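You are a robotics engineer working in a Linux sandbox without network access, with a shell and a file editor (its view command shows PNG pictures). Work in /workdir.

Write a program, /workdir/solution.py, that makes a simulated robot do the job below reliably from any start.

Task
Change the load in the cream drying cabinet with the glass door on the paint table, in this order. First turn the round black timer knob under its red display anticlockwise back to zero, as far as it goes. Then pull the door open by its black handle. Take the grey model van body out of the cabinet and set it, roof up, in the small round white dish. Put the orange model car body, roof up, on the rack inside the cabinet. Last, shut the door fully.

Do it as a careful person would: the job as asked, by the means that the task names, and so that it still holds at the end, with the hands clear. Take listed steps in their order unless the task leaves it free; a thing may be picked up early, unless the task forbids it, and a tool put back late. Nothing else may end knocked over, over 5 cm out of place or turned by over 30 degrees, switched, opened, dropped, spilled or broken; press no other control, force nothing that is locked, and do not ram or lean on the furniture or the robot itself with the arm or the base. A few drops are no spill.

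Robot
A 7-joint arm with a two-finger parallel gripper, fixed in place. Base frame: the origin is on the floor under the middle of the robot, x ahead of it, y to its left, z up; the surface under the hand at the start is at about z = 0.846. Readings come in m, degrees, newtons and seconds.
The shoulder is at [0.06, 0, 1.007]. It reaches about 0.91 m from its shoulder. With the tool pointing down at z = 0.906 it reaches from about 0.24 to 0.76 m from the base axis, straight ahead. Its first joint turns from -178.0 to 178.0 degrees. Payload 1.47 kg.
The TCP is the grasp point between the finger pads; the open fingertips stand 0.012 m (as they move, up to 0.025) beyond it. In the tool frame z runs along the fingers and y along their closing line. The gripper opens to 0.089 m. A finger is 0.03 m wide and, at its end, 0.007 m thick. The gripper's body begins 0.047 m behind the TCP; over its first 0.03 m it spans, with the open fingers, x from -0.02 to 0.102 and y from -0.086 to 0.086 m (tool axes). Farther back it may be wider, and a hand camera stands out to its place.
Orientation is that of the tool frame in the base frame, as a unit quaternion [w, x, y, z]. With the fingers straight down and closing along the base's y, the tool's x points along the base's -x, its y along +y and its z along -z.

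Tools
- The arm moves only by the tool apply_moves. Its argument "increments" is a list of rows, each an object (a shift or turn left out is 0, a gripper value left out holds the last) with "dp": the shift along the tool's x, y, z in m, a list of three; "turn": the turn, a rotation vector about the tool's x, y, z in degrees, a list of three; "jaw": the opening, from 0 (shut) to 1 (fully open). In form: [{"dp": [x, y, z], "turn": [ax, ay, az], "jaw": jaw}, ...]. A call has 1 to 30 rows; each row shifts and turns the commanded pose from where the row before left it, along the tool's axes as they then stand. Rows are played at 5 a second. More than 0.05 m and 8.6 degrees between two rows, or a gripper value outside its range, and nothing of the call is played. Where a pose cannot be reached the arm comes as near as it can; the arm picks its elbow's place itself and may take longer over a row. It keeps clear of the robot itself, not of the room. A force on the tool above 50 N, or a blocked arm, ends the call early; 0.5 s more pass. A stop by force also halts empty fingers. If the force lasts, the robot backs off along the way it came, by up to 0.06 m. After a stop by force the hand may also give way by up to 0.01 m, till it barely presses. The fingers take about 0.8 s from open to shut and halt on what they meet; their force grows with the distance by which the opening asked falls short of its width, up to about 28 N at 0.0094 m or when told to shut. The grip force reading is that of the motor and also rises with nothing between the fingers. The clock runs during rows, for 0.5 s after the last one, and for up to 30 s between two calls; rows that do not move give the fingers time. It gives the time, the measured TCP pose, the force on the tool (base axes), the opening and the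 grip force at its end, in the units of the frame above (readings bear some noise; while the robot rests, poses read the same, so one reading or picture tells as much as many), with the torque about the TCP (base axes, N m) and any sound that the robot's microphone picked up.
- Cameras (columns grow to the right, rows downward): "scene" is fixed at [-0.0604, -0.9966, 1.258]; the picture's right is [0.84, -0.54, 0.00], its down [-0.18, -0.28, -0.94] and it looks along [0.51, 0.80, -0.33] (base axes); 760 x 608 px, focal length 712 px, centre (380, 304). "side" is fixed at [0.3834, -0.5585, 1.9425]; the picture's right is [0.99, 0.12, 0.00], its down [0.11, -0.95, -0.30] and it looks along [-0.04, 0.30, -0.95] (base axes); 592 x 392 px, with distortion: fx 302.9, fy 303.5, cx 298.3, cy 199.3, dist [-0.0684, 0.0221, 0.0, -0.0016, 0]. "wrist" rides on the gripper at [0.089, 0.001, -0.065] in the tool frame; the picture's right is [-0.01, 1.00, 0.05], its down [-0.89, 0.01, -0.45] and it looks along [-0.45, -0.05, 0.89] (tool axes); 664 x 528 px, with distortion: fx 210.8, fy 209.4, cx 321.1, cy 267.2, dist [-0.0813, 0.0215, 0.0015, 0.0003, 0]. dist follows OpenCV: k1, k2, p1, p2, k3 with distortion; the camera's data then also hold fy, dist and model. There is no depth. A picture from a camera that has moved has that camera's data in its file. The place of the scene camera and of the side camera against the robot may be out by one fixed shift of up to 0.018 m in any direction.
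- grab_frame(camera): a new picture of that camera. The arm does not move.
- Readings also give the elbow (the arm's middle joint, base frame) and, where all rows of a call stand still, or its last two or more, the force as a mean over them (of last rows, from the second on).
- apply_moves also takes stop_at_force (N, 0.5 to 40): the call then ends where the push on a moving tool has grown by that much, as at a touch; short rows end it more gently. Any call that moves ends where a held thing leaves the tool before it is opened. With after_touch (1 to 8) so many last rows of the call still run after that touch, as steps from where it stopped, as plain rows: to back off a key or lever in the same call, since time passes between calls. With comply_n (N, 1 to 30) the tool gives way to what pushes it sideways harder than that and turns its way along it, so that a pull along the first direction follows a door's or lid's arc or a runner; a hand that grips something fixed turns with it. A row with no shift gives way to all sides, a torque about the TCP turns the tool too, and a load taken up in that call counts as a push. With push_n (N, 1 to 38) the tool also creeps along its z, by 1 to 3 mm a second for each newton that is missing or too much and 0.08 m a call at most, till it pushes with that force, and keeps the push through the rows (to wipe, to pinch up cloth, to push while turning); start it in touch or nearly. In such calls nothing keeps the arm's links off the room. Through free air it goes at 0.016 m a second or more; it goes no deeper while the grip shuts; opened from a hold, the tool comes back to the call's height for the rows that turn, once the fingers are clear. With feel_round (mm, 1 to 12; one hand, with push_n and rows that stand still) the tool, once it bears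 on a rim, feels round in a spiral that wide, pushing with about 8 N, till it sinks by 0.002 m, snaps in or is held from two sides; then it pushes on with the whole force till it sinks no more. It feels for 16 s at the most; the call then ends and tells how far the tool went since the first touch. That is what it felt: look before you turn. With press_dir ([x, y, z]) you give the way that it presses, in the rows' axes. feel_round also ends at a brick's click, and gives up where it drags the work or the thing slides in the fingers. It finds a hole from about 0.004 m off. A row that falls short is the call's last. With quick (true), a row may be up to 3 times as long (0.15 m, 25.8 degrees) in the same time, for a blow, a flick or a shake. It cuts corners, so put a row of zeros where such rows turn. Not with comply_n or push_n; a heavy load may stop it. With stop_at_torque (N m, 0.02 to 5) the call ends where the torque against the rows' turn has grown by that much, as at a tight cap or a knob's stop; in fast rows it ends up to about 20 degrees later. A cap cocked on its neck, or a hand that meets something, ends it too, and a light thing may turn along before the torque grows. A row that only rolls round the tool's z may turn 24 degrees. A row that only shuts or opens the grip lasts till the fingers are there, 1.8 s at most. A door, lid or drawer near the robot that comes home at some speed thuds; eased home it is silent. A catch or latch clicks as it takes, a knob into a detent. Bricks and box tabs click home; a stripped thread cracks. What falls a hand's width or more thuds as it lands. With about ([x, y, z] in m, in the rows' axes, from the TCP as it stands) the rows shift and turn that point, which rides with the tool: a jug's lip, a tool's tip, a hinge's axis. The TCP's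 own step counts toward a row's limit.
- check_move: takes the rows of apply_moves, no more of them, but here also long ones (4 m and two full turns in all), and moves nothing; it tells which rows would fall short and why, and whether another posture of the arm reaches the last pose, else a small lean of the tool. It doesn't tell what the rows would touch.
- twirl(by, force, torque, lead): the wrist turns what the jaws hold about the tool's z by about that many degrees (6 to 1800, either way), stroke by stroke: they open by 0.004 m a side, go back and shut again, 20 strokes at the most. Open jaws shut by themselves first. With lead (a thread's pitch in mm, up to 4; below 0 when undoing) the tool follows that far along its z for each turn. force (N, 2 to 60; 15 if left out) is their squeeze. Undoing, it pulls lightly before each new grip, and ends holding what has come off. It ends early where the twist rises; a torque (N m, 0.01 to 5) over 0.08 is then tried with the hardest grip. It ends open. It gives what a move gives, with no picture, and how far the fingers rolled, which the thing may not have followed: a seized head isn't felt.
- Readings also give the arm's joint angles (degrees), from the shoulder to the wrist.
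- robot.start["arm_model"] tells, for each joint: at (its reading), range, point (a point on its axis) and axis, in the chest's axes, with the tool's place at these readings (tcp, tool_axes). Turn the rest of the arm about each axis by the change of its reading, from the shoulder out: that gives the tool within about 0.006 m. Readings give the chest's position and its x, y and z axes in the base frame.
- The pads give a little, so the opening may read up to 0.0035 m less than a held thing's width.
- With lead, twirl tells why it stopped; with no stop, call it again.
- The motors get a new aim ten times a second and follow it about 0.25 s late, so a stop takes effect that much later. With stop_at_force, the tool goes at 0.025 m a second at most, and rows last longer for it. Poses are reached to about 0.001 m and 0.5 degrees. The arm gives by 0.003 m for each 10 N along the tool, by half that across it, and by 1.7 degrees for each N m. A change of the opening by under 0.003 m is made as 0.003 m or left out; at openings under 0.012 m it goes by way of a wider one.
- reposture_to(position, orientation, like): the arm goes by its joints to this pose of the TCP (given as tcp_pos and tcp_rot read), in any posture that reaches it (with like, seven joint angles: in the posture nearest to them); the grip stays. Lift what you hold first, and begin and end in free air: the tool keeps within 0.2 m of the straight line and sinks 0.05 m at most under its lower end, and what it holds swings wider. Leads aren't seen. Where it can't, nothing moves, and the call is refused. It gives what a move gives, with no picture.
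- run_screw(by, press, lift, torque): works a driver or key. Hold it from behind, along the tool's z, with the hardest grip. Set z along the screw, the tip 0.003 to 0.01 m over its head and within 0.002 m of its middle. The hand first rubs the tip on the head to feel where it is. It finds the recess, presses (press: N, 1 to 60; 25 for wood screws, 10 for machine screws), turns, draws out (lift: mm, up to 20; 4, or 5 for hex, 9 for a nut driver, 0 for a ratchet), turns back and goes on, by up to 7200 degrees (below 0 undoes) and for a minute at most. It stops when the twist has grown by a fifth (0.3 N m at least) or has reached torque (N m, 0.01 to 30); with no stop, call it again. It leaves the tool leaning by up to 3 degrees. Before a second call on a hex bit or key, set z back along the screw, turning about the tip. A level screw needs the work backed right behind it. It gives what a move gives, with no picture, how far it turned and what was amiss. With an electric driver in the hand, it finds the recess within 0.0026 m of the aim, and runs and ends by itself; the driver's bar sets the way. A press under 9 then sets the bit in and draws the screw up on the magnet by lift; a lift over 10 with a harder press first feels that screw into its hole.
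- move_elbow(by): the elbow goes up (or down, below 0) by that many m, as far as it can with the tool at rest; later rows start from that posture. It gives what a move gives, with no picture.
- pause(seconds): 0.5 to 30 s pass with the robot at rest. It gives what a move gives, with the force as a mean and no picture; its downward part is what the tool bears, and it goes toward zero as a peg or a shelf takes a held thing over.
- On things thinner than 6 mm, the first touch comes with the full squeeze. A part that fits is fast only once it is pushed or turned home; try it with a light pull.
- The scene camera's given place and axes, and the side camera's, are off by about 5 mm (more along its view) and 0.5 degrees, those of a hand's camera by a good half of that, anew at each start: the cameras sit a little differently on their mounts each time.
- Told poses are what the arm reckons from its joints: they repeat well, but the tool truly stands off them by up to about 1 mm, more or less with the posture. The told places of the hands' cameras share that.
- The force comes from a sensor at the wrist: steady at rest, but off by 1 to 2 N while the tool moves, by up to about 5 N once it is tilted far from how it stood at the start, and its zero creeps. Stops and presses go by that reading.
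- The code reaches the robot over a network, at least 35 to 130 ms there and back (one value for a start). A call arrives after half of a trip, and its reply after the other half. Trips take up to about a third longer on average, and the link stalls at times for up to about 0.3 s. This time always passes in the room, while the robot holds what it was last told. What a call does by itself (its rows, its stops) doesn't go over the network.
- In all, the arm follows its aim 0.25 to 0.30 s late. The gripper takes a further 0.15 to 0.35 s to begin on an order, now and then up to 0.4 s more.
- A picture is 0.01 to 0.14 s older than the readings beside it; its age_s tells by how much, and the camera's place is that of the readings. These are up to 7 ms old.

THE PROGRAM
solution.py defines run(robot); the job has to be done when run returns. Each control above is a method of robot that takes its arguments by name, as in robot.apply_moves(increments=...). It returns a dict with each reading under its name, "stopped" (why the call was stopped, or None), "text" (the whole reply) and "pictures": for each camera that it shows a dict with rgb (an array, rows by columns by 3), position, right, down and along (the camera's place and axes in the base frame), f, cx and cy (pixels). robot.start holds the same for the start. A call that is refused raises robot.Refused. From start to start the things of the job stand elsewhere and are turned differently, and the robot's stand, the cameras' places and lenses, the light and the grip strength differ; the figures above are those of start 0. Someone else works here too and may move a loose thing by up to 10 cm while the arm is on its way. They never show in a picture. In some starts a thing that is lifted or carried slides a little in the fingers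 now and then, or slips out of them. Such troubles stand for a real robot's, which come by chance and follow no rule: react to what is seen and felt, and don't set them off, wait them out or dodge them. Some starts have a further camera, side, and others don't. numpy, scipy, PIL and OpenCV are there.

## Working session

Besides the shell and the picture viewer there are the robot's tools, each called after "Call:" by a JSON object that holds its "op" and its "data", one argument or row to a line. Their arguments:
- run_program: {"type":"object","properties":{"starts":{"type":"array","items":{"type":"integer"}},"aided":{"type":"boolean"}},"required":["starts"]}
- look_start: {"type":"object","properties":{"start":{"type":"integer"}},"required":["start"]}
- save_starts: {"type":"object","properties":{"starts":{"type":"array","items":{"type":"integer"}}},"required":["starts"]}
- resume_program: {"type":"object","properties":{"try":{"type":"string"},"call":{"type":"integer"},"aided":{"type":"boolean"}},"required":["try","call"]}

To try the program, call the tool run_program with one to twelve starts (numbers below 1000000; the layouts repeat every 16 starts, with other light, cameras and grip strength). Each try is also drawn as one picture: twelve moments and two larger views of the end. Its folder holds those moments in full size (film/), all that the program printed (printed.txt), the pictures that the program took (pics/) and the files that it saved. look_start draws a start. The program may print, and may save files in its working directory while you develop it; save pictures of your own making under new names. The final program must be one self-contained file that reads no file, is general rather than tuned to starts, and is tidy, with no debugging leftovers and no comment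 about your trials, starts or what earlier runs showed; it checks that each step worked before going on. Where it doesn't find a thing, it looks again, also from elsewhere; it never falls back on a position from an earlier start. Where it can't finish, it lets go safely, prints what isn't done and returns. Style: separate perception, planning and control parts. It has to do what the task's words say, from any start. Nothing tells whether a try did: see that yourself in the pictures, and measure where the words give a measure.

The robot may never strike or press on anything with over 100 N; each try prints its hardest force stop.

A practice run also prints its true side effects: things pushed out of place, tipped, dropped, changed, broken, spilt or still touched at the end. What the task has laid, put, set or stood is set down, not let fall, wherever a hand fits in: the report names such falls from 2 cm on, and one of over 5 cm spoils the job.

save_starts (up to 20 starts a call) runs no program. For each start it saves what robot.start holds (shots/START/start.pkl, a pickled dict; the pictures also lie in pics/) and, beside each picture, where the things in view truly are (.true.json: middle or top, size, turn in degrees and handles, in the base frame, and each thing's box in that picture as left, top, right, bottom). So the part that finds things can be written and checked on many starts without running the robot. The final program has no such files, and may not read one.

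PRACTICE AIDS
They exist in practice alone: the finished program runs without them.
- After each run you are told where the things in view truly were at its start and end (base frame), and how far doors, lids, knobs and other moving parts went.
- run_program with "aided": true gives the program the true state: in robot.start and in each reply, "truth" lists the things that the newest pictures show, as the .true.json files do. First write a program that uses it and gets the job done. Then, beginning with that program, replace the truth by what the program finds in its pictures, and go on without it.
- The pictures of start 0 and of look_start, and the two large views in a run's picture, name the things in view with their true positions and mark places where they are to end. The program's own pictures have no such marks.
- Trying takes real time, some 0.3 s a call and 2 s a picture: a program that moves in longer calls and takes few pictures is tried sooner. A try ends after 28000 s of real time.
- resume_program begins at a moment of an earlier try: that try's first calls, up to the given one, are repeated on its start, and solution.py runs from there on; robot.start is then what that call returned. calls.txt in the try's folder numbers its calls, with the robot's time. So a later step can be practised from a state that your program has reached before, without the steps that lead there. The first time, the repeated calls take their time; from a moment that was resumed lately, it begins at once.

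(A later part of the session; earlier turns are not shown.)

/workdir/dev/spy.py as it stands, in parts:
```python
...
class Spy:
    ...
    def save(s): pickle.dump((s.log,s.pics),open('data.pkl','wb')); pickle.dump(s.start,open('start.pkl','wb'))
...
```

View /workdir/view/ends.png

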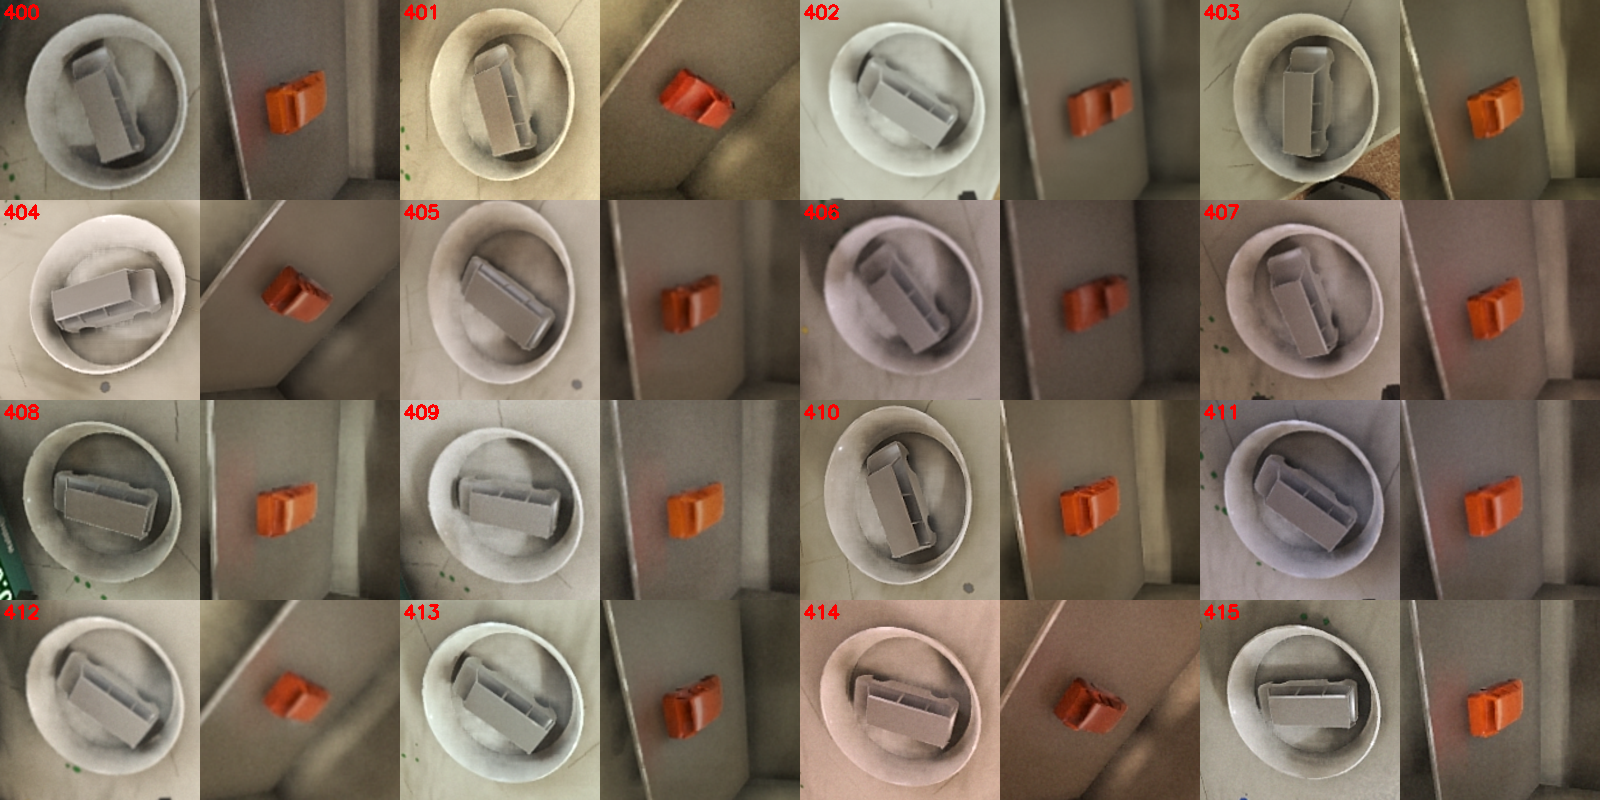

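View /workdir/runs/029_start412/film.png

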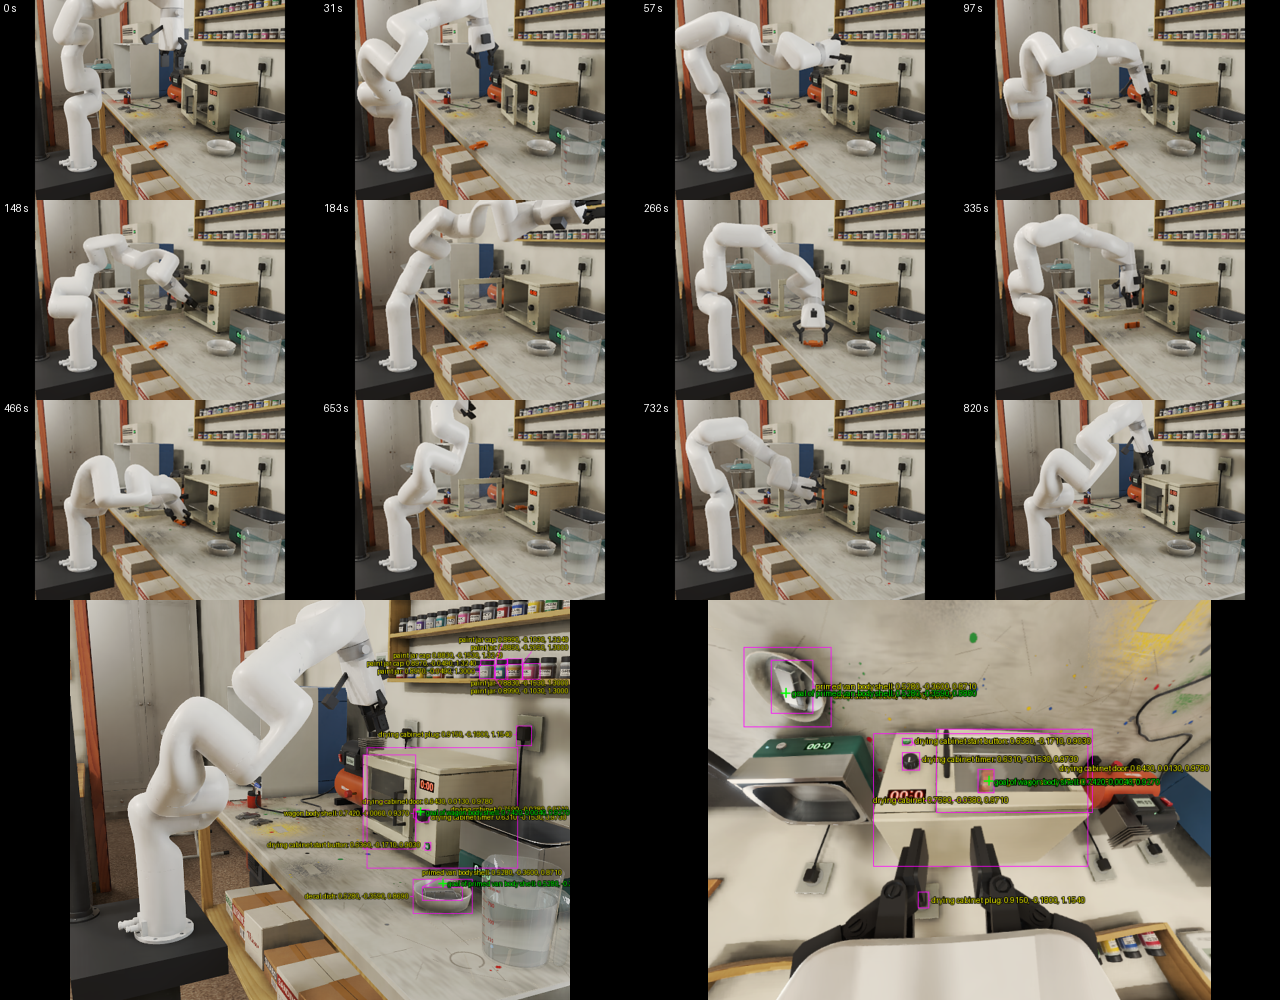

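```bash
cd /workdir && cat > dev/sheet2.py <<'EOF'
import glob,sys,numpy as np,cv2
from PIL import Image
def sheet(s,first,out,cols=8,w=200):
    d=sorted(glob.glob(f'runs/*_start{s}'))[-1]
    fs=sorted(glob.glob(d+'/pics/*_wrist.png'),key=lambda f:int(f.split('/')[-1].split('_')[0]))
    ts=[l.split()[1] for l in open(d+'/calls.txt') if 'grab_frame' in l]
    ts=ts[-len(fs):] if len(ts)>=len(fs) else ['0']*(len(fs)-len(ts))+ts
    t=[]
    for f,tt in list(zip(fs,ts))[first:-2]:
        a=np.array(Image.open(f).convert('RGB').resize((w,int(w*.78))));cv2.putText(a,f.split('/')[-1][:3]+' '+tt,(3,14),0,0.45,(255,0,0),1);t.append(a)
    while len(t)%cols:t.append(np.zeros_like(t[0]))
    Image.fromarray(np.vstack([np.hstack(t[i:i+cols]) for i in range(0,len(t),cols)])).save(out)
sheet(int(sys.argv[1]),int(sys.argv[2]),sys.argv[3],w=int(sys.argv[4]) if len(sys.argv)>4 else 200)
EOF
python dev/sheet2.py 412 12 view/s412.png 220; python dev/sheet2.py 402 12 view/s402.png; python dev/sheet2.py 414 12 view/s414.png; python dev/sheet2.py 403 12 view/s403.png; for s in runs/028_* runs/029_*; do echo $s $(grep -c grab_frame $s/calls.txt) $(ls $s/pics/*wrist.png | wc -l); done
```

```text
runs/028_start400 34 33
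runs/028_start401 40 39
runs/028_start402 43 42
runs/028_start403 43 42
runs/028_start404 34 33
runs/028_start405 34 33
runs/028_start406 34 33
runs/028_start407 34 33
runs/029_start408 37 36
runs/029_start409 34 33
runs/029_start410 34 33
runs/029_start411 34 33
runs/029_start412 77 76
runs/029_start413 38 37
runs/029_start414 45 44
runs/029_start415 34 33
```

View /workdir/view/s412.png

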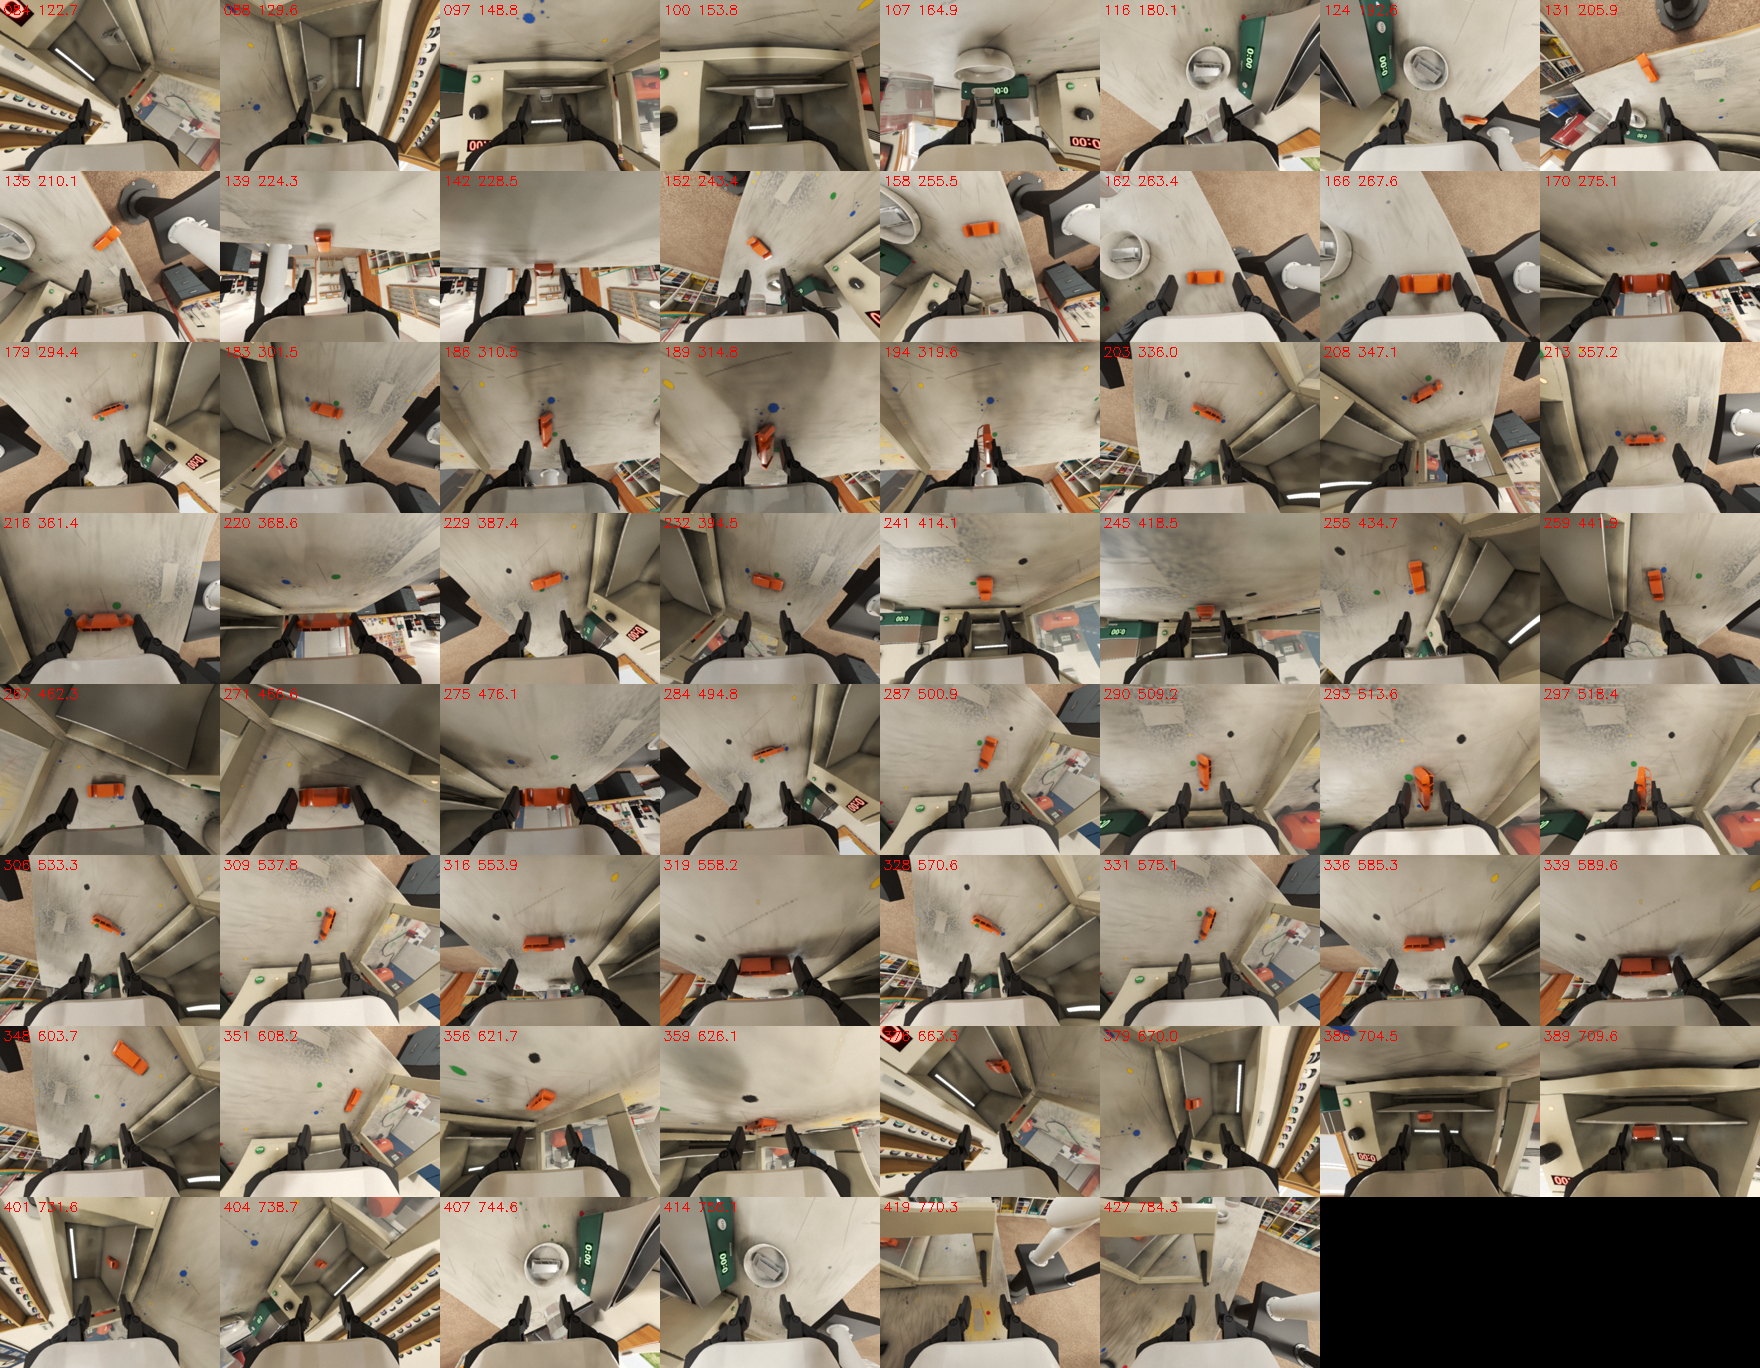

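```bash
cd /workdir && awk '$2>220 && $2<246 || $2>410 && $2<436 || $2>550 && $2<606' runs/029_start412/calls.txt | tr '\n' ';'; echo; cat dev/spy.py dev/wrap.py | head -120; cat dev/res.py; cat dev/lg.sh
```

```text
109 223.2 s apply_moves;110 224.2 s pause;111 224.3 s grab_frame;112 227.4 s apply_moves;113 228.4 s pause;114 228.5 s grab_frame;115 230.5 s apply_moves;116 232.8 s apply_moves;117 233.9 s pause;118 235.7 s apply_moves;119 237.2 s apply_moves;120 239.1 s apply_moves;121 242.3 s apply_moves;122 243.4 s pause;123 243.4 s grab_frame;201 413.0 s apply_moves;202 414.0 s pause;203 414.1 s grab_frame;204 417.5 s apply_moves;205 418.5 s pause;206 418.5 s grab_frame;207 420.7 s apply_moves;208 423.7 s apply_moves;209 424.7 s apply_moves;210 425.8 s pause;211 427.6 s apply_moves;212 429.2 s apply_moves;213 430.8 s apply_moves;214 433.6 s apply_moves;215 434.7 s pause;216 434.7 s grab_frame;269 550.8 s apply_moves;270 552.8 s apply_moves;271 553.8 s pause;272 553.9 s grab_frame;273 557.1 s apply_moves;274 558.1 s pause;275 558.2 s grab_frame;276 560.2 s apply_moves;277 561.9 s apply_moves;278 562.9 s pause;279 564.7 s apply_moves;280 566.3 s apply_moves;281 567.9 s apply_moves;282 569.5 s apply_moves;283 570.6 s pause;284 570.6 s grab_frame;285 574.0 s apply_moves;286 575.1 s pause;287 575.1 s grab_frame;288 582.4 s apply_moves;289 584.2 s apply_moves;290 585.3 s pause;291 585.3 s grab_frame;292 588.5 s apply_moves;293 589.5 s pause;294 589.6 s grab_frame;295 591.8 s apply_moves;296 594.2 s apply_moves;297 595.3 s pause;298 597.1 s apply_moves;299 598.7 s apply_moves;300 600.7 s apply_moves;301 602.6 s apply_moves;302 603.6 s pause;303 603.7 s grab_frame;

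import pickle, time
class Spy:
    def __init__(s,r,quiet=False): s.r=r; s.start=r.start; s.Refused=r.Refused; s.log=[]; s.pics=[]; s.last=r.start; s.tag=''; s.n=0; s.quiet=quiet
    def __getattr__(s,name):
        def f(**k):
            s.n+=1
            try: L=getattr(s.r,name)(**k)
            except s.r.Refused as e: print(f'  #{s.n}',name,'REFUSED',np.round(s.last['joint angles']),np.round(k.get('like',0)),str(e)[:30]); raise
            if name=='grab_frame':
                d=dict(L['pictures'][k['camera']]); d.update(cam=k['camera'],tag=s.tag,n=s.n,truth=L.get('truth'),reading={a:b for a,b in s.last.items() if a not in('pictures','truth')}); s.pics.append(d)
            elif 'tcp_pos' in L:
                s.last=L; s.log.append((name,k,{a:b for a,b in L.items() if a!='pictures'}))
                std=('stopped','text','t','tcp_pos','tcp_rot','contact_force','ft_torque','grip_width','finger_force','joint angles','elbow','chest position','chest axes','truth','pictures',"joints allow a turn about the tool's z of")
                if L['stopped'] or 'heard' in L or 'out of reach' in L['text']: print(f'  #{s.n}',(L['stopped'] or '')[:70],L.get('heard',''),'OUT OF REACH'*('out of reach' in L['text']))
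                print(f'  #{s.n}',name[:5],L['t'],L['tcp_pos'],'q',[round(x) for x in L['joint angles']],'F',L['contact_force'],'T',L['ft_torque'],'w',L['grip_width'],L['finger_force'],L['stopped'] or '',{a:b for a,b in L.items() if a not in std} or '', 'dq %.1f'%np.abs(np.array(k['like'])-L['joint angles']).max() if 'like' in k else '',file=open('calls.log','a'))
            return L
        return f
    def save(s): pickle.dump((s.log,s.pics),open('data.pkl','wb')); pickle.dump(s.start,open('start.pkl','wb'))
def things(t): return {x['name']:x for x in (t if isinstance(t,list) else t['things'])}
def true_cab(T):
    k=np.array(T['drying cabinet timer']['pivot']); h=np.array(T['drying cabinet door']['pivot'])
    return shift(*k-[0,0,.12])@turn(z=heading(h-k)-heading((-.015,.295)))@shift(.001)


NAMES={VAN:'primed van body shell',CAR:'wagon body shell'}
import sys
_T={}; _S=[]
def _wrap(cls,name,after=None,before=None):
    f=getattr(cls,name)
    def g(self,*a):
        if before: print(name.upper(),before(self,*a))
        _S.append(name); _R.tag='/'.join(_S)
        try: r=f(self,*a)
        finally: _S.pop(); _R.tag='/'.join(_S)
        if _R.pics and _R.pics[-1]['truth']:
            for p in _R.pics[-3:]: _T.update(things(p['truth']))
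        if after: print(name,'p%d'%(len(_R.pics)-1),after(self,r,*a))
        return r
    setattr(cls,name,g)
def _sh(s,sh):
    p=s.scene.shells[sh]; o=f'{sh.name} {s.scene.local(p).round(3)} yaw {wrap(heading(p[:,0])-heading(s.scene.cabinet[:,0])):.0f} roll {roll_of(p)} up {p[2,2]:.2f}'
    t=_T.get(NAMES[sh])
    if t: o+=f' ERR {(s.scene.cabinet[:3,:3].T@(p[:3,3]-t["centre"])*1e3).round(1)} {wrap(heading(p[:,0])-t["yaw"]):.0f} tilt {t["tilt"]}'
    return o
def _now(n): return _T.get('drying cabinet '+n,{}).get('now')
def _cab(s):
    if not _T: return s.scene.cabinet[:3,3].round(4)
    d=inverse(true_cab(_T))@s.scene.cabinet; return f'ERR {np.r_[d[:3,3]*1e3,heading(d[:,0])].round(1)}'
_wrap(Scout,'locate_cabinet',lambda s,r:(pickle.dump((s.scene.cabinet,s.mount),open('cab.pkl','wb')),f'{_cab(s)} door {s.scene.door:.1f} {_now("door")}')[1])
_wrap(Scout,'survey',lambda s,r:f'dish {s.scene.local(s.scene.dish).round(3)} '+(_sh(s,CAR) if CAR in s.scene.shells else 'NO CAR'))
_wrap(Scout,'locate_shell',lambda s,r,sh:_sh(s,sh))
_wrap(Scout,'still_there',lambda s,r,sh:f'{r} '+_sh(s,sh).partition('ERR')[2])
_wrap(Scout,'locate_door',lambda s,r:f'{s.scene.door:.1f} {_now("door")}')
_wrap(Scout,'knob_setting',lambda s,r:f'{r} {_now("timer")}')
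_wrap(Scout,'dish_moved',lambda s,r:r)
_wrap(Job,'turn_knob',lambda s,r,*a:r)
_wrap(Job,'lead_handle',lambda s,r,*a:f'{r} {s.scene.door:.1f}')
_wrap(Job,'pick',lambda s,r,*a:r,lambda s,sh,p:f'#{_R.n} {sh.name} pitch {np.degrees(np.arcsin(min(1,-p.grip.pick[2,2]))):.0f} w {p.grip.width} cost {p.grip.cost:.2f} to {s.scene.local(p.target).round(3)}')
_wrap(Job,'set_down',lambda s,r,*a:r)
_wrap(Job,'drag',None,lambda s,w,sl:sl.round(3))
_wrap(Job,'let_go',None,lambda s:s.loaded)
_wrap(Job,'replan',lambda s,r,*a:r and s.scene.local(r.target).round(3))
_gl=Scout.glance
def glance(s):
    v=_gl(s); _R.pics[-1].update(door=s.scene.door,cab=s.scene.cabinet,pose=v.pose,dev=s.arm.deviation,state=pickle.dumps((s.scene.__dict__|{'shells':{k.name:p for k,p in s.scene.shells.items()}},s.mount,s.arm.zero_errors))); return v
Scout.glance=glance
_ss=search_shell
def search_shell(*a):
    r=_ss(*a); print('   rating',r and round(r.rating,2),len(a[0])); return r
_reach=Pilot.reach
def reach(s,o):
    t=time.process_time(); r=_reach(s,o); t=time.process_time()-t
    if r is None or t>8: print('   reach',r is not None,len(o),'%.0fs'%t)
    return r
Pilot.reach=reach
_run=run
def run(robot):
    global _R
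    _R=R=Spy(robot,True); t=time.process_time()
    out=sys.stdout; sys.stdout=open('out.log','w',buffering=1)
    try: _run(R)
    finally: R.save(); sys.stdout=out; print(*[l for l in open('out.log') if l.startswith('Stopped')],end=''); print('cpu',round(time.process_time()-t),'pics',len(R.pics),'MB',__import__('resource').getrusage(0).ru_maxrss//1024)

def restore(robot,run,call):
    import os
    d='/workdir/runs/'+run; st=pickle.load(open(d+'/start.pkl','rb')); now=robot.start; robot.start=st
    job=Job(robot); job.arm.reading=robot.pause(seconds=.5); sc=job.scene
    pics=pickle.load(open(d+'/data.pkl','rb'))[1]; i=max(k for k,p in enumerate(pics) if p['n']<=call)
    for p in pics[:i+1]: _T.update(things(p['truth'] or []))
    if 'state' in pics[i]:
        s,job.scout.mount,job.arm.zero_errors=pickle.loads(pics[i]['state']); sc.__dict__.update(s); sc.shells={k:s['shells'][k.name] for k in NAMES if k.name in s['shells']}
    else:
        sc.cabinet,job.scout.mount,job.arm.zero_errors=pickle.load(open(d+'/H.pkl','rb'))[i][:3]; sc.door=_T['drying cabinet door']['now']
        sc.dish=shift(*_T['decal dish']['centre'][:2],sc.cabinet[2,3]); sc.shells={k:shift(*_T[n]['centre'])@turn(z=_T[n]['yaw']) for k,n in NAMES.items()}
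    job.arm.aim=job.arm.pose
    return job
#!/bin/bash
grep -hv "still_there p[0-9]* True\|pick p[0-9]* True\|dish_moved p[0-9]* False\|LET_GO False\|set_down p[0-9]* True" /workdir/runs/$1_*/out.log | sed 's/stopped in row \([0-9]*\): the force on the tool.*/F\1/; s/  */ /g' | cut -c1-130 | awk '/^ /{printf "%s;",$0;next}{print}' | sed 's/ rating / r/g'
```

View /workdir/view/s414.png

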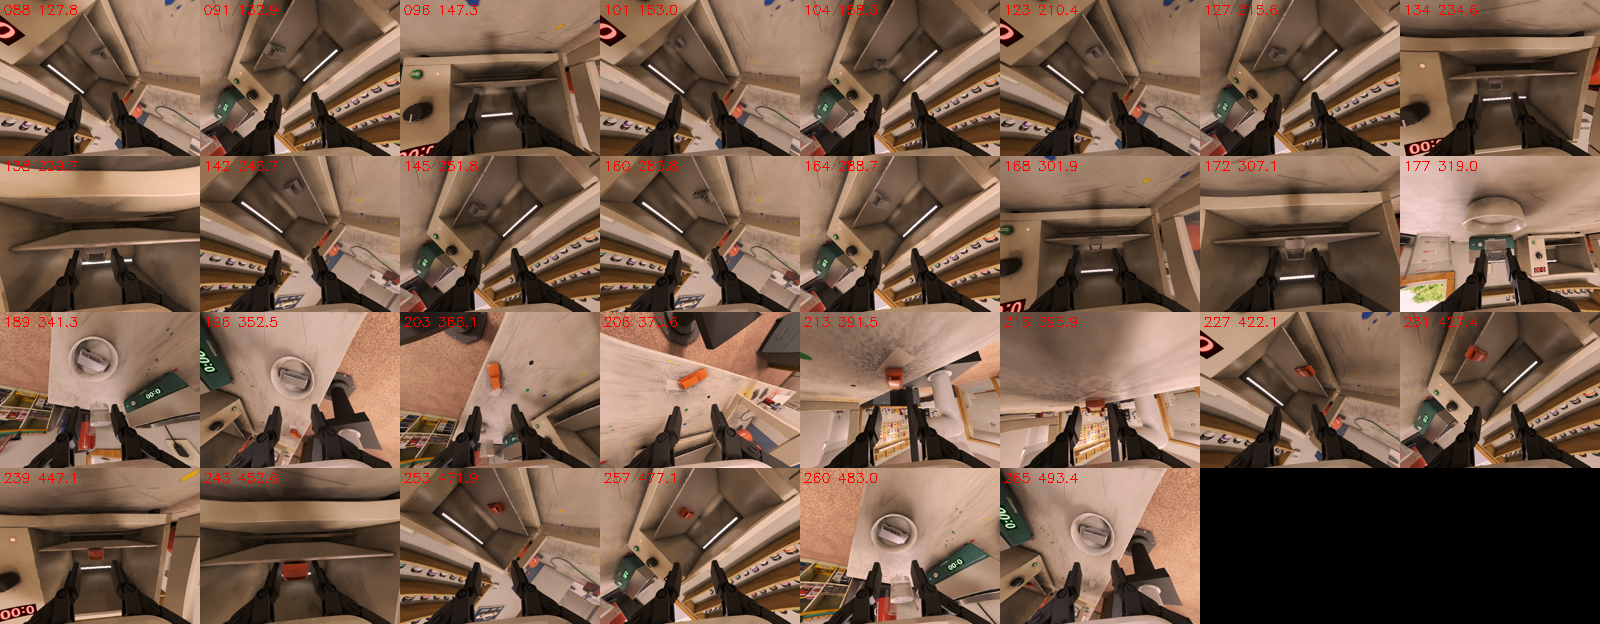

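View /workdir/view/s402.png

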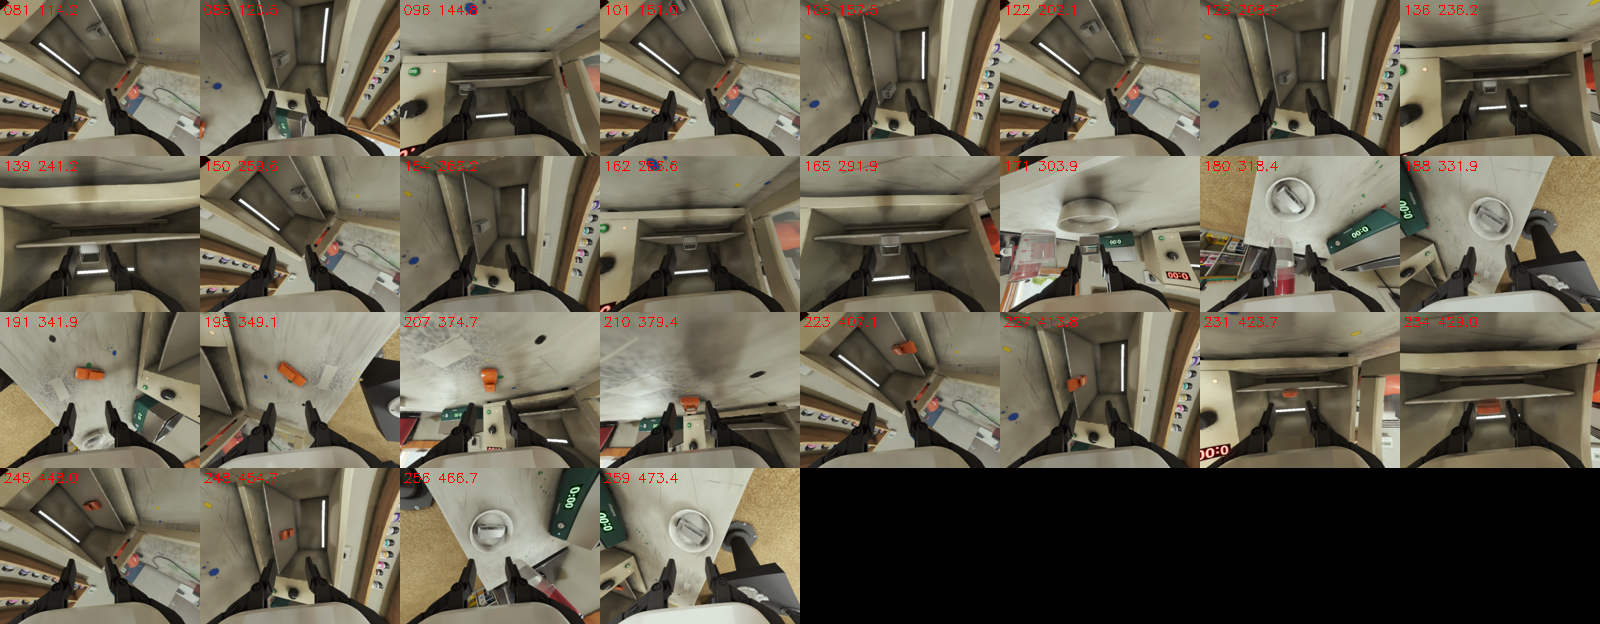

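View /workdir/view/s403.png

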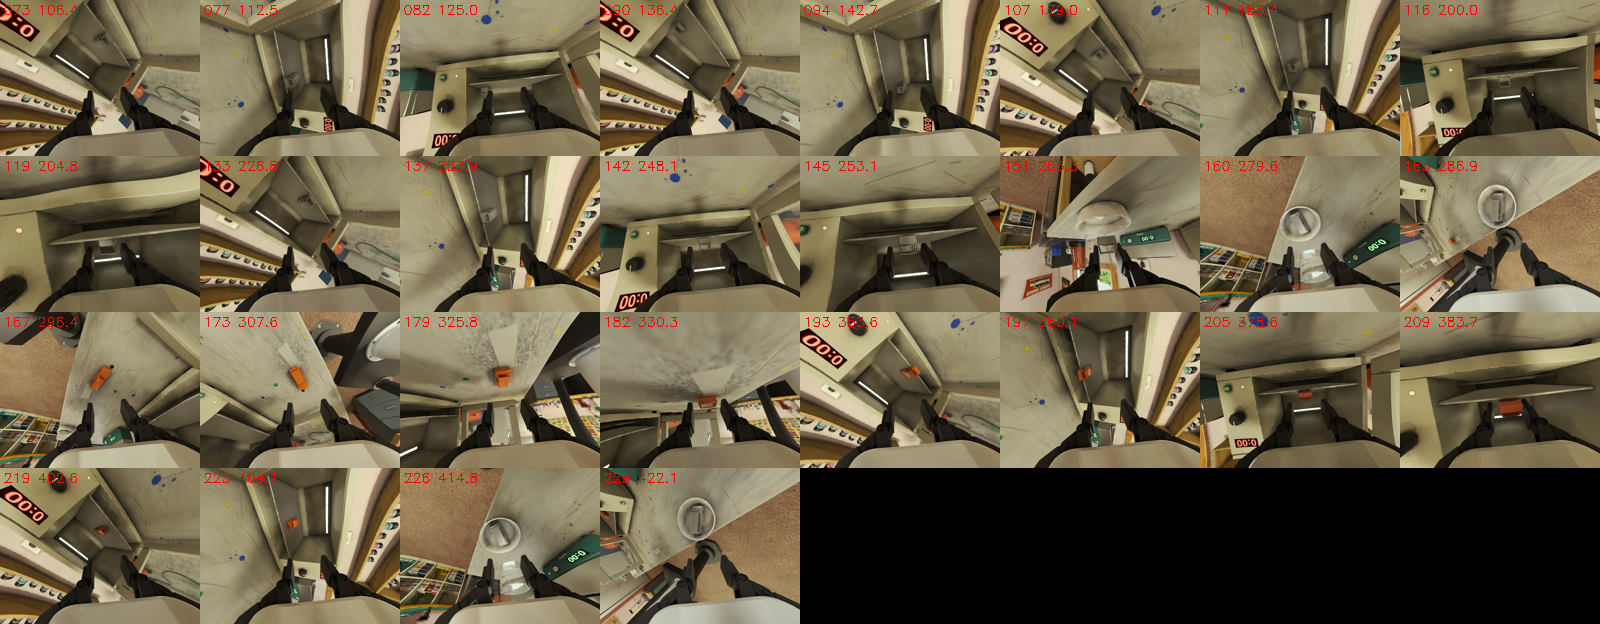

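```bash
cd /workdir && cp solution.py dev/solution_final_028.py && cat > solution.py <<'EOF'
def run(robot):
    s=robot.start
    print({k:s[k] for k in ('t','stopped','tcp_pos','contact_force','grip_width','finger_force') if k in s}, s.get('heard'))
    robot.grab_frame(camera='wrist')
EOF
```

```text
(no output)
```

Call:
{"op": "resume_program", "data": {
  "try": "029_start412",
  "call": 115
}}

```text
start 412: the program ran to its end; ended at 231 s after 1 calls; force stops 0; side effects: spare shell is still touched; picture: runs/030_start412/film.png
truly, at the start (base frame, m): drying cabinet timer middle [0.631, -0.153, 0.973], turned to 60.0 degrees (shut 0.0, open 100.0); drying cabinet door middle [0.615, 0.017, 0.978], turned to 12.5 degrees (shut 0.0, open 110.0); primed van body shell middle [0.69, -0.022, 0.941], turned -4.0 degrees; decal dish middle [0.528, -0.359, 0.869], turned -146.0 degrees; wagon body shell middle [0.332, -0.206, 0.863], turned -172.0 degrees; measuring jug middle [0.501, -0.587, 0.926], turned -98.0 degrees; ultrasonic start button middle [0.62, -0.443, 0.898], slid to -0.0 (shut 0.0, open 0.002)
truly, at the end (base frame, m): drying cabinet timer middle [0.631, -0.153, 0.973], turned to 0.0 degrees (shut 0.0, open 100.0); drying cabinet door middle [0.519, 0.15, 0.978], turned to 92.3 degrees (shut 0.0, open 110.0); primed van body shell middle [0.528, -0.36, 0.871], turned -24.0 degrees; decal dish middle [0.528, -0.359, 0.869], turned -146.0 degrees; wagon body shell middle [0.332, -0.207, 0.863], turned -172.0 degrees; drying cabinet start button middle [0.636, -0.171, 0.903], slid to -0.0 (shut 0.0, open 0.002); ultrasonic bath middle [0.712, -0.395, 0.926], turned -94.0 degrees; measuring jug middle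 [0.501, -0.587, 0.926], turned -98.0 degrees; drying cabinet middle [0.759, -0.038, 0.971], turned -94.0 degrees
truly, parts that move: drying cabinet timer turns from 0 (shut) to 100 (open) degrees: 60 at the start, -0 to 60 on the way, 0 at the end; drying cabinet door turns from 0 (shut) to 110 (open) degrees: 12.5 at the start, 12.5 to 92.3 on the way, 92.3 at the end; ultrasonic start button slides from 0 (shut) to 2 (open) mm: -0 at the start, -0 to -0 on the way, -0 at the end; drying cabinet start button slides from 0 (shut) to 2 (open) mm: -0 at the start, -0 to -0 on the way, -0 at the end; tank relief valve slides from 0 (shut) to 8 (open) mm: -0 at the start, -0 to -0 on the way, -0 at the end; compressor switch turns from -12 (shut) to 12 (open) degrees: -12 at the start, -12 to -12 on the way, -12 at the end; kettle lid turns from 0 (shut) to 82 (open) degrees: -0 at the start, -0 to -0 on the way, -0 at the end
{'t': 230.5, 'stopped': None, 'tcp_pos': [0.3574, -0.2043, 0.8875], 'contact_force': [-0.6, -0.3, -0.1], 'grip_width': 0.0288, 'finger_force': 27.9} None
```

Call:
{"op": "resume_program", "data": {
  "try": "029_start412",
  "call": 116
}}

```text
start 412: the program ran to its end; ended at 235 s after 1 calls; force stops 0; side effects: none; picture: runs/031_start412/film.png
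truly, at the start (base frame, m): drying cabinet timer middle [0.631, -0.153, 0.973], turned to 60.0 degrees (shut 0.0, open 100.0); drying cabinet door middle [0.615, 0.017, 0.978], turned to 12.5 degrees (shut 0.0, open 110.0); primed van body shell middle [0.69, -0.022, 0.941], turned -4.0 degrees; decal dish middle [0.528, -0.359, 0.869], turned -146.0 degrees; wagon body shell middle [0.332, -0.206, 0.863], turned -172.0 degrees; measuring jug middle [0.501, -0.587, 0.926], turned -98.0 degrees; ultrasonic start button middle [0.62, -0.443, 0.898], slid to -0.0 (shut 0.0, open 0.002)
truly, at the end (base frame, m): drying cabinet timer middle [0.631, -0.153, 0.973], turned to 0.0 degrees (shut 0.0, open 100.0); drying cabinet door middle [0.519, 0.15, 0.978], turned to 92.3 degrees (shut 0.0, open 110.0); primed van body shell middle [0.528, -0.36, 0.871], turned -24.0 degrees; decal dish middle [0.528, -0.359, 0.869], turned -146.0 degrees; wagon body shell middle [0.466, -0.136, 0.863], turned -105.0 degrees; drying cabinet start button middle [0.636, -0.171, 0.903], slid to -0.0 (shut 0.0, open 0.002); drying cabinet middle [0.759, -0.038, 0.971], turned -94.0 degrees; ultrasonic start button middle [0.62, -0.443, 0.898], slid to -0.0 (shut 0.0, open 0.002); ultrasonic bath middle [0.712, -0.395, 0.926], turned -94.0 degrees; drying cabinet cord middle [0.896, -0.175, 0.973]
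truly, parts that move: drying cabinet timer turns from 0 (shut) to 100 (open) degrees: 60 at the start, 0 to 60 on the way, 0 at the end; drying cabinet door turns from 0 (shut) to 110 (open) degrees: 12.5 at the start, 12.5 to 92.3 on the way, 92.3 at the end; ultrasonic start button slides from 0 (shut) to 2 (open) mm: -0 at the start, -0 to -0 on the way, -0 at the end; drying cabinet start button slides from 0 (shut) to 2 (open) mm: -0 at the start, -0 to -0 on the way, -0 at the end
{'t': 235.0, 'stopped': 'stopped in row 20: the held thing left the tool; the commanded pose is now the measured one', 'tcp_pos': [0.4802, -0.0953, 0.9377], 'contact_force': [-0.2, 0.3, -0.3], 'grip_width': 0.0, 'finger_force': 20.6} None
```

Call:
{"op": "resume_program", "data": {
  "try": "029_start412",
  "call": 209
}}

```text
start 412: the program ran to its end; ended at 434 s after 1 calls; force stops 0; side effects: none; picture: runs/032_start412/film.png
truly, at the start (base frame, m): drying cabinet timer middle [0.631, -0.153, 0.973], turned to 60.0 degrees (shut 0.0, open 100.0); drying cabinet door middle [0.615, 0.017, 0.978], turned to 12.5 degrees (shut 0.0, open 110.0); primed van body shell middle [0.69, -0.022, 0.941], turned -4.0 degrees; decal dish middle [0.528, -0.359, 0.869], turned -146.0 degrees; wagon body shell middle [0.332, -0.206, 0.863], turned -172.0 degrees; measuring jug middle [0.501, -0.587, 0.926], turned -98.0 degrees; ultrasonic start button middle [0.62, -0.443, 0.898], slid to -0.0 (shut 0.0, open 0.002)
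truly, at the end (base frame, m): drying cabinet timer middle [0.631, -0.153, 0.973], turned to 0.0 degrees (shut 0.0, open 100.0); drying cabinet door middle [0.519, 0.15, 0.978], turned to 92.3 degrees (shut 0.0, open 110.0); primed van body shell middle [0.528, -0.36, 0.871], turned -24.0 degrees; decal dish middle [0.528, -0.359, 0.869], turned -146.0 degrees; wagon body shell middle [0.555, -0.068, 0.863], turned -52.0 degrees; drying cabinet rack top [0.742, 0.004, 0.927], turned -94.0 degrees; drying cabinet middle [0.759, -0.038, 0.971], turned -94.0 degrees; drying cabinet start button middle [0.636, -0.171, 0.903], slid to -0.0 (shut 0.0, open 0.002); drying cabinet cord middle [0.896, -0.175, 0.973]; tank relief valve middle [0.71, 0.332, 0.925], slid to -0.0 (shut 0.0, open 0.008); drying cabinet plug middle [0.915, -0.18, 1.154], turned -94.0 degrees; ultrasonic bath middle [0.712, -0.395, 0.926], turned -94.0 degrees; paint jar middle [0.897, -0.049, 1.3], turned -93.0 degrees; paint jar middle [0.9, 0.055, 1.3], turned -142.0 degrees; paint jar middle [0.911, 0.004, 1.3], turned -63.0 degrees; compressor middle [0.802, 0.41, 0.977], turned -94.0 degrees
truly, parts that move: drying cabinet timer turns from 0 (shut) to 100 (open) degrees: 60 at the start, 0 to 60 on the way, 0 at the end; drying cabinet door turns from 0 (shut) to 110 (open) degrees: 12.5 at the start, 12.5 to 92.3 on the way, 92.3 at the end; ultrasonic start button slides from 0 (shut) to 2 (open) mm: -0 at the start, -0 to -0 on the way, -0 at the end; drying cabinet start button slides from 0 (shut) to 2 (open) mm: -0 at the start, -0 to -0 on the way, -0 at the end; tank relief valve slides from 0 (shut) to 8 (open) mm: -0 at the start, -0 to -0 on the way, -0 at the end
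{'t': 434.2, 'stopped': None, 'tcp_pos': [0.6479, 0.001, 0.9665], 'contact_force': [0.1, 0.0, 0.0], 'grip_width': 0.0, 'finger_force': 22.3} None
```

Call:
{"op": "resume_program", "data": {
  "try": "029_start412",
  "call": 276
}}

```text
start 412: the program ran to its end; ended at 573 s after 1 calls; force stops 0; side effects: none; picture: runs/033_start412/film.png
truly, at the start (base frame, m): drying cabinet timer middle [0.631, -0.153, 0.973], turned to 60.0 degrees (shut 0.0, open 100.0); drying cabinet door middle [0.615, 0.017, 0.978], turned to 12.5 degrees (shut 0.0, open 110.0); primed van body shell middle [0.69, -0.022, 0.941], turned -4.0 degrees; decal dish middle [0.528, -0.359, 0.869], turned -146.0 degrees; wagon body shell middle [0.332, -0.206, 0.863], turned -172.0 degrees; measuring jug middle [0.501, -0.587, 0.926], turned -98.0 degrees; ultrasonic start button middle [0.62, -0.443, 0.898], slid to -0.0 (shut 0.0, open 0.002)
truly, at the end (base frame, m): drying cabinet timer middle [0.637, -0.129, 0.973], turned to 0.0 degrees (shut 0.0, open 100.0); drying cabinet door middle [0.555, 0.188, 0.978], turned to 94.0 degrees (shut 0.0, open 110.0); primed van body shell middle [0.528, -0.36, 0.871], turned -24.0 degrees; decal dish middle [0.528, -0.359, 0.869], turned -146.0 degrees; wagon body shell middle [0.566, -0.079, 0.863], turned -61.0 degrees; drying cabinet start button middle [0.64, -0.147, 0.903], slid to -0.0 (shut 0.0, open 0.002); drying cabinet middle [0.775, -0.026, 0.971], turned -100.0 degrees; bare race car body shell middle [0.429, 0.369, 0.861], turned 16.0 degrees; tank relief valve middle [0.71, 0.332, 0.925], slid to -0.0 (shut 0.0, open 0.008); drying cabinet cord middle [0.898, -0.175, 0.973]; ultrasonic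 bath middle [0.712, -0.395, 0.926], turned -94.0 degrees
truly, parts that move: drying cabinet timer turns from 0 (shut) to 100 (open) degrees: 60 at the start, 0 to 60 on the way, 0 at the end; drying cabinet door turns from 0 (shut) to 110 (open) degrees: 12.5 at the start, 12.5 to 94 on the way, 94 at the end; ultrasonic start button slides from 0 (shut) to 2 (open) mm: -0 at the start, -0 to -0 on the way, -0 at the end; drying cabinet start button slides from 0 (shut) to 2 (open) mm: -0 at the start, -0 to -0 on the way, -0 at the end; tank relief valve slides from 0 (shut) to 8 (open) mm: -0 at the start, -0 to -0 on the way, -0 at the end
{'t': 572.7, 'stopped': None, 'tcp_pos': [0.5029, -0.0096, 0.8813], 'contact_force': [-1.3, -0.6, 11.4], 'grip_width': 0.0, 'finger_force': 22.6} None
```

Call:
{"op": "resume_program", "data": {
  "try": "029_start412",
  "call": 277
}}

```text
start 412: the program ran to its end; ended at 576 s after 1 calls; force stops 0; side effects: none; picture: runs/034_start412/film.png
truly, at the start (base frame, m): drying cabinet timer middle [0.631, -0.153, 0.973], turned to 60.0 degrees (shut 0.0, open 100.0); drying cabinet door middle [0.615, 0.017, 0.978], turned to 12.5 degrees (shut 0.0, open 110.0); primed van body shell middle [0.69, -0.022, 0.941], turned -4.0 degrees; decal dish middle [0.528, -0.359, 0.869], turned -146.0 degrees; wagon body shell middle [0.332, -0.206, 0.863], turned -172.0 degrees; measuring jug middle [0.501, -0.587, 0.926], turned -98.0 degrees; ultrasonic start button middle [0.62, -0.443, 0.898], slid to -0.0 (shut 0.0, open 0.002)
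truly, at the end (base frame, m): drying cabinet timer middle [0.637, -0.129, 0.973], turned to 0.0 degrees (shut 0.0, open 100.0); drying cabinet door middle [0.555, 0.188, 0.978], turned to 94.0 degrees (shut 0.0, open 110.0); primed van body shell middle [0.528, -0.36, 0.871], turned -24.0 degrees; decal dish middle [0.528, -0.359, 0.869], turned -146.0 degrees; wagon body shell middle [0.566, -0.079, 0.863], turned -61.0 degrees; drying cabinet start button middle [0.64, -0.147, 0.903], slid to -0.0 (shut 0.0, open 0.002); drying cabinet middle [0.775, -0.026, 0.971], turned -100.0 degrees; bare race car body shell middle [0.429, 0.369, 0.861], turned 16.0 degrees; tank relief valve middle [0.71, 0.332, 0.925], slid to -0.0 (shut 0.0, open 0.008); drying cabinet cord middle [0.898, -0.175, 0.973]; ultrasonic bath middle [0.712, -0.395, 0.926], turned -94.0 degrees
truly, parts that move: drying cabinet timer turns from 0 (shut) to 100 (open) degrees: 60 at the start, 0 to 60 on the way, 0 at the end; drying cabinet door turns from 0 (shut) to 110 (open) degrees: 12.5 at the start, 12.5 to 94 on the way, 94 at the end; ultrasonic start button slides from 0 (shut) to 2 (open) mm: -0 at the start, -0 to -0 on the way, -0 at the end; drying cabinet start button slides from 0 (shut) to 2 (open) mm: -0 at the start, -0 to -0 on the way, -0 at the end; tank relief valve slides from 0 (shut) to 8 (open) mm: -0 at the start, -0 to -0 on the way, -0 at the end
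{'t': 576.3, 'stopped': None, 'tcp_pos': [0.5006, -0.0181, 0.9277], 'contact_force': [-0.5, -0.1, 0.1], 'grip_width': 0.0, 'finger_force': 22.8} None
```

Call:
{"op": "resume_program", "data": {
  "try": "029_start412",
  "call": 296
}}

```text
start 412: the program ran to its end; ended at 610 s after 1 calls; force stops 0; side effects: none; picture: runs/035_start412/film.png
truly, at the start (base frame, m): drying cabinet timer middle [0.631, -0.153, 0.973], turned to 60.0 degrees (shut 0.0, open 100.0); drying cabinet door middle [0.615, 0.017, 0.978], turned to 12.5 degrees (shut 0.0, open 110.0); primed van body shell middle [0.69, -0.022, 0.941], turned -4.0 degrees; decal dish middle [0.528, -0.359, 0.869], turned -146.0 degrees; wagon body shell middle [0.332, -0.206, 0.863], turned -172.0 degrees; measuring jug middle [0.501, -0.587, 0.926], turned -98.0 degrees; ultrasonic start button middle [0.62, -0.443, 0.898], slid to -0.0 (shut 0.0, open 0.002)
truly, at the end (base frame, m): drying cabinet timer middle [0.637, -0.129, 0.973], turned to 0.0 degrees (shut 0.0, open 100.0); drying cabinet door middle [0.555, 0.188, 0.978], turned to 94.0 degrees (shut 0.0, open 110.0); primed van body shell middle [0.528, -0.36, 0.871], turned -24.0 degrees; decal dish middle [0.528, -0.359, 0.869], turned -146.0 degrees; wagon body shell middle [0.566, -0.079, 0.863], turned -61.0 degrees; drying cabinet rack top [0.763, 0.017, 0.927], turned -100.0 degrees; drying cabinet start button middle [0.64, -0.147, 0.903], slid to -0.0 (shut 0.0, open 0.002); drying cabinet middle [0.775, -0.026, 0.971], turned -100.0 degrees; bare race car body shell middle [0.429, 0.369, 0.861], turned 16.0 degrees; tank relief valve middle [0.71, 0.332, 0.925], slid to -0.0 (shut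 0.0, open 0.008); drying cabinet cord middle [0.898, -0.175, 0.973]; ultrasonic bath middle [0.712, -0.395, 0.926], turned -94.0 degrees
truly, parts that move: drying cabinet timer turns from 0 (shut) to 100 (open) degrees: 60 at the start, 0 to 60 on the way, 0 at the end; drying cabinet door turns from 0 (shut) to 110 (open) degrees: 12.5 at the start, 12.5 to 94 on the way, 94 at the end; ultrasonic start button slides from 0 (shut) to 2 (open) mm: -0 at the start, -0 to -0 on the way, -0 at the end; drying cabinet start button slides from 0 (shut) to 2 (open) mm: -0 at the start, -0 to -0 on the way, -0 at the end; tank relief valve slides from 0 (shut) to 8 (open) mm: -0 at the start, -0 to -0 on the way, -0 at the end
{'t': 610.4, 'stopped': 'stopped in row 15: the arm was blocked (forearm on something outside); the commanded pose is now the measured one', 'tcp_pos': [0.5017, -0.0258, 0.9351], 'contact_force': [-0.9, 0.4, -0.1], 'grip_width': 0.0, 'finger_force': 16.6} None
```

```bash
cd /workdir && cp dev/solution_final_028.py solution.py && ls -d runs/03*; ls runs/03*/pics
```

```text
runs/030_start412
runs/031_start412
runs/032_start412
runs/033_start412
runs/034_start412
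runs/035_start412
runs/030_start412/pics:
145_wrist.json
145_wrist.png

runs/031_start412/pics:
147_wrist.json
147_wrist.png

runs/032_start412/pics:
252_wrist.json
252_wrist.png

runs/033_start412/pics:
325_wrist.json
325_wrist.png

runs/034_start412/pics:
327_wrist.json
327_wrist.png

runs/035_start412/pics:
348_wrist.json
348_wrist.png
```

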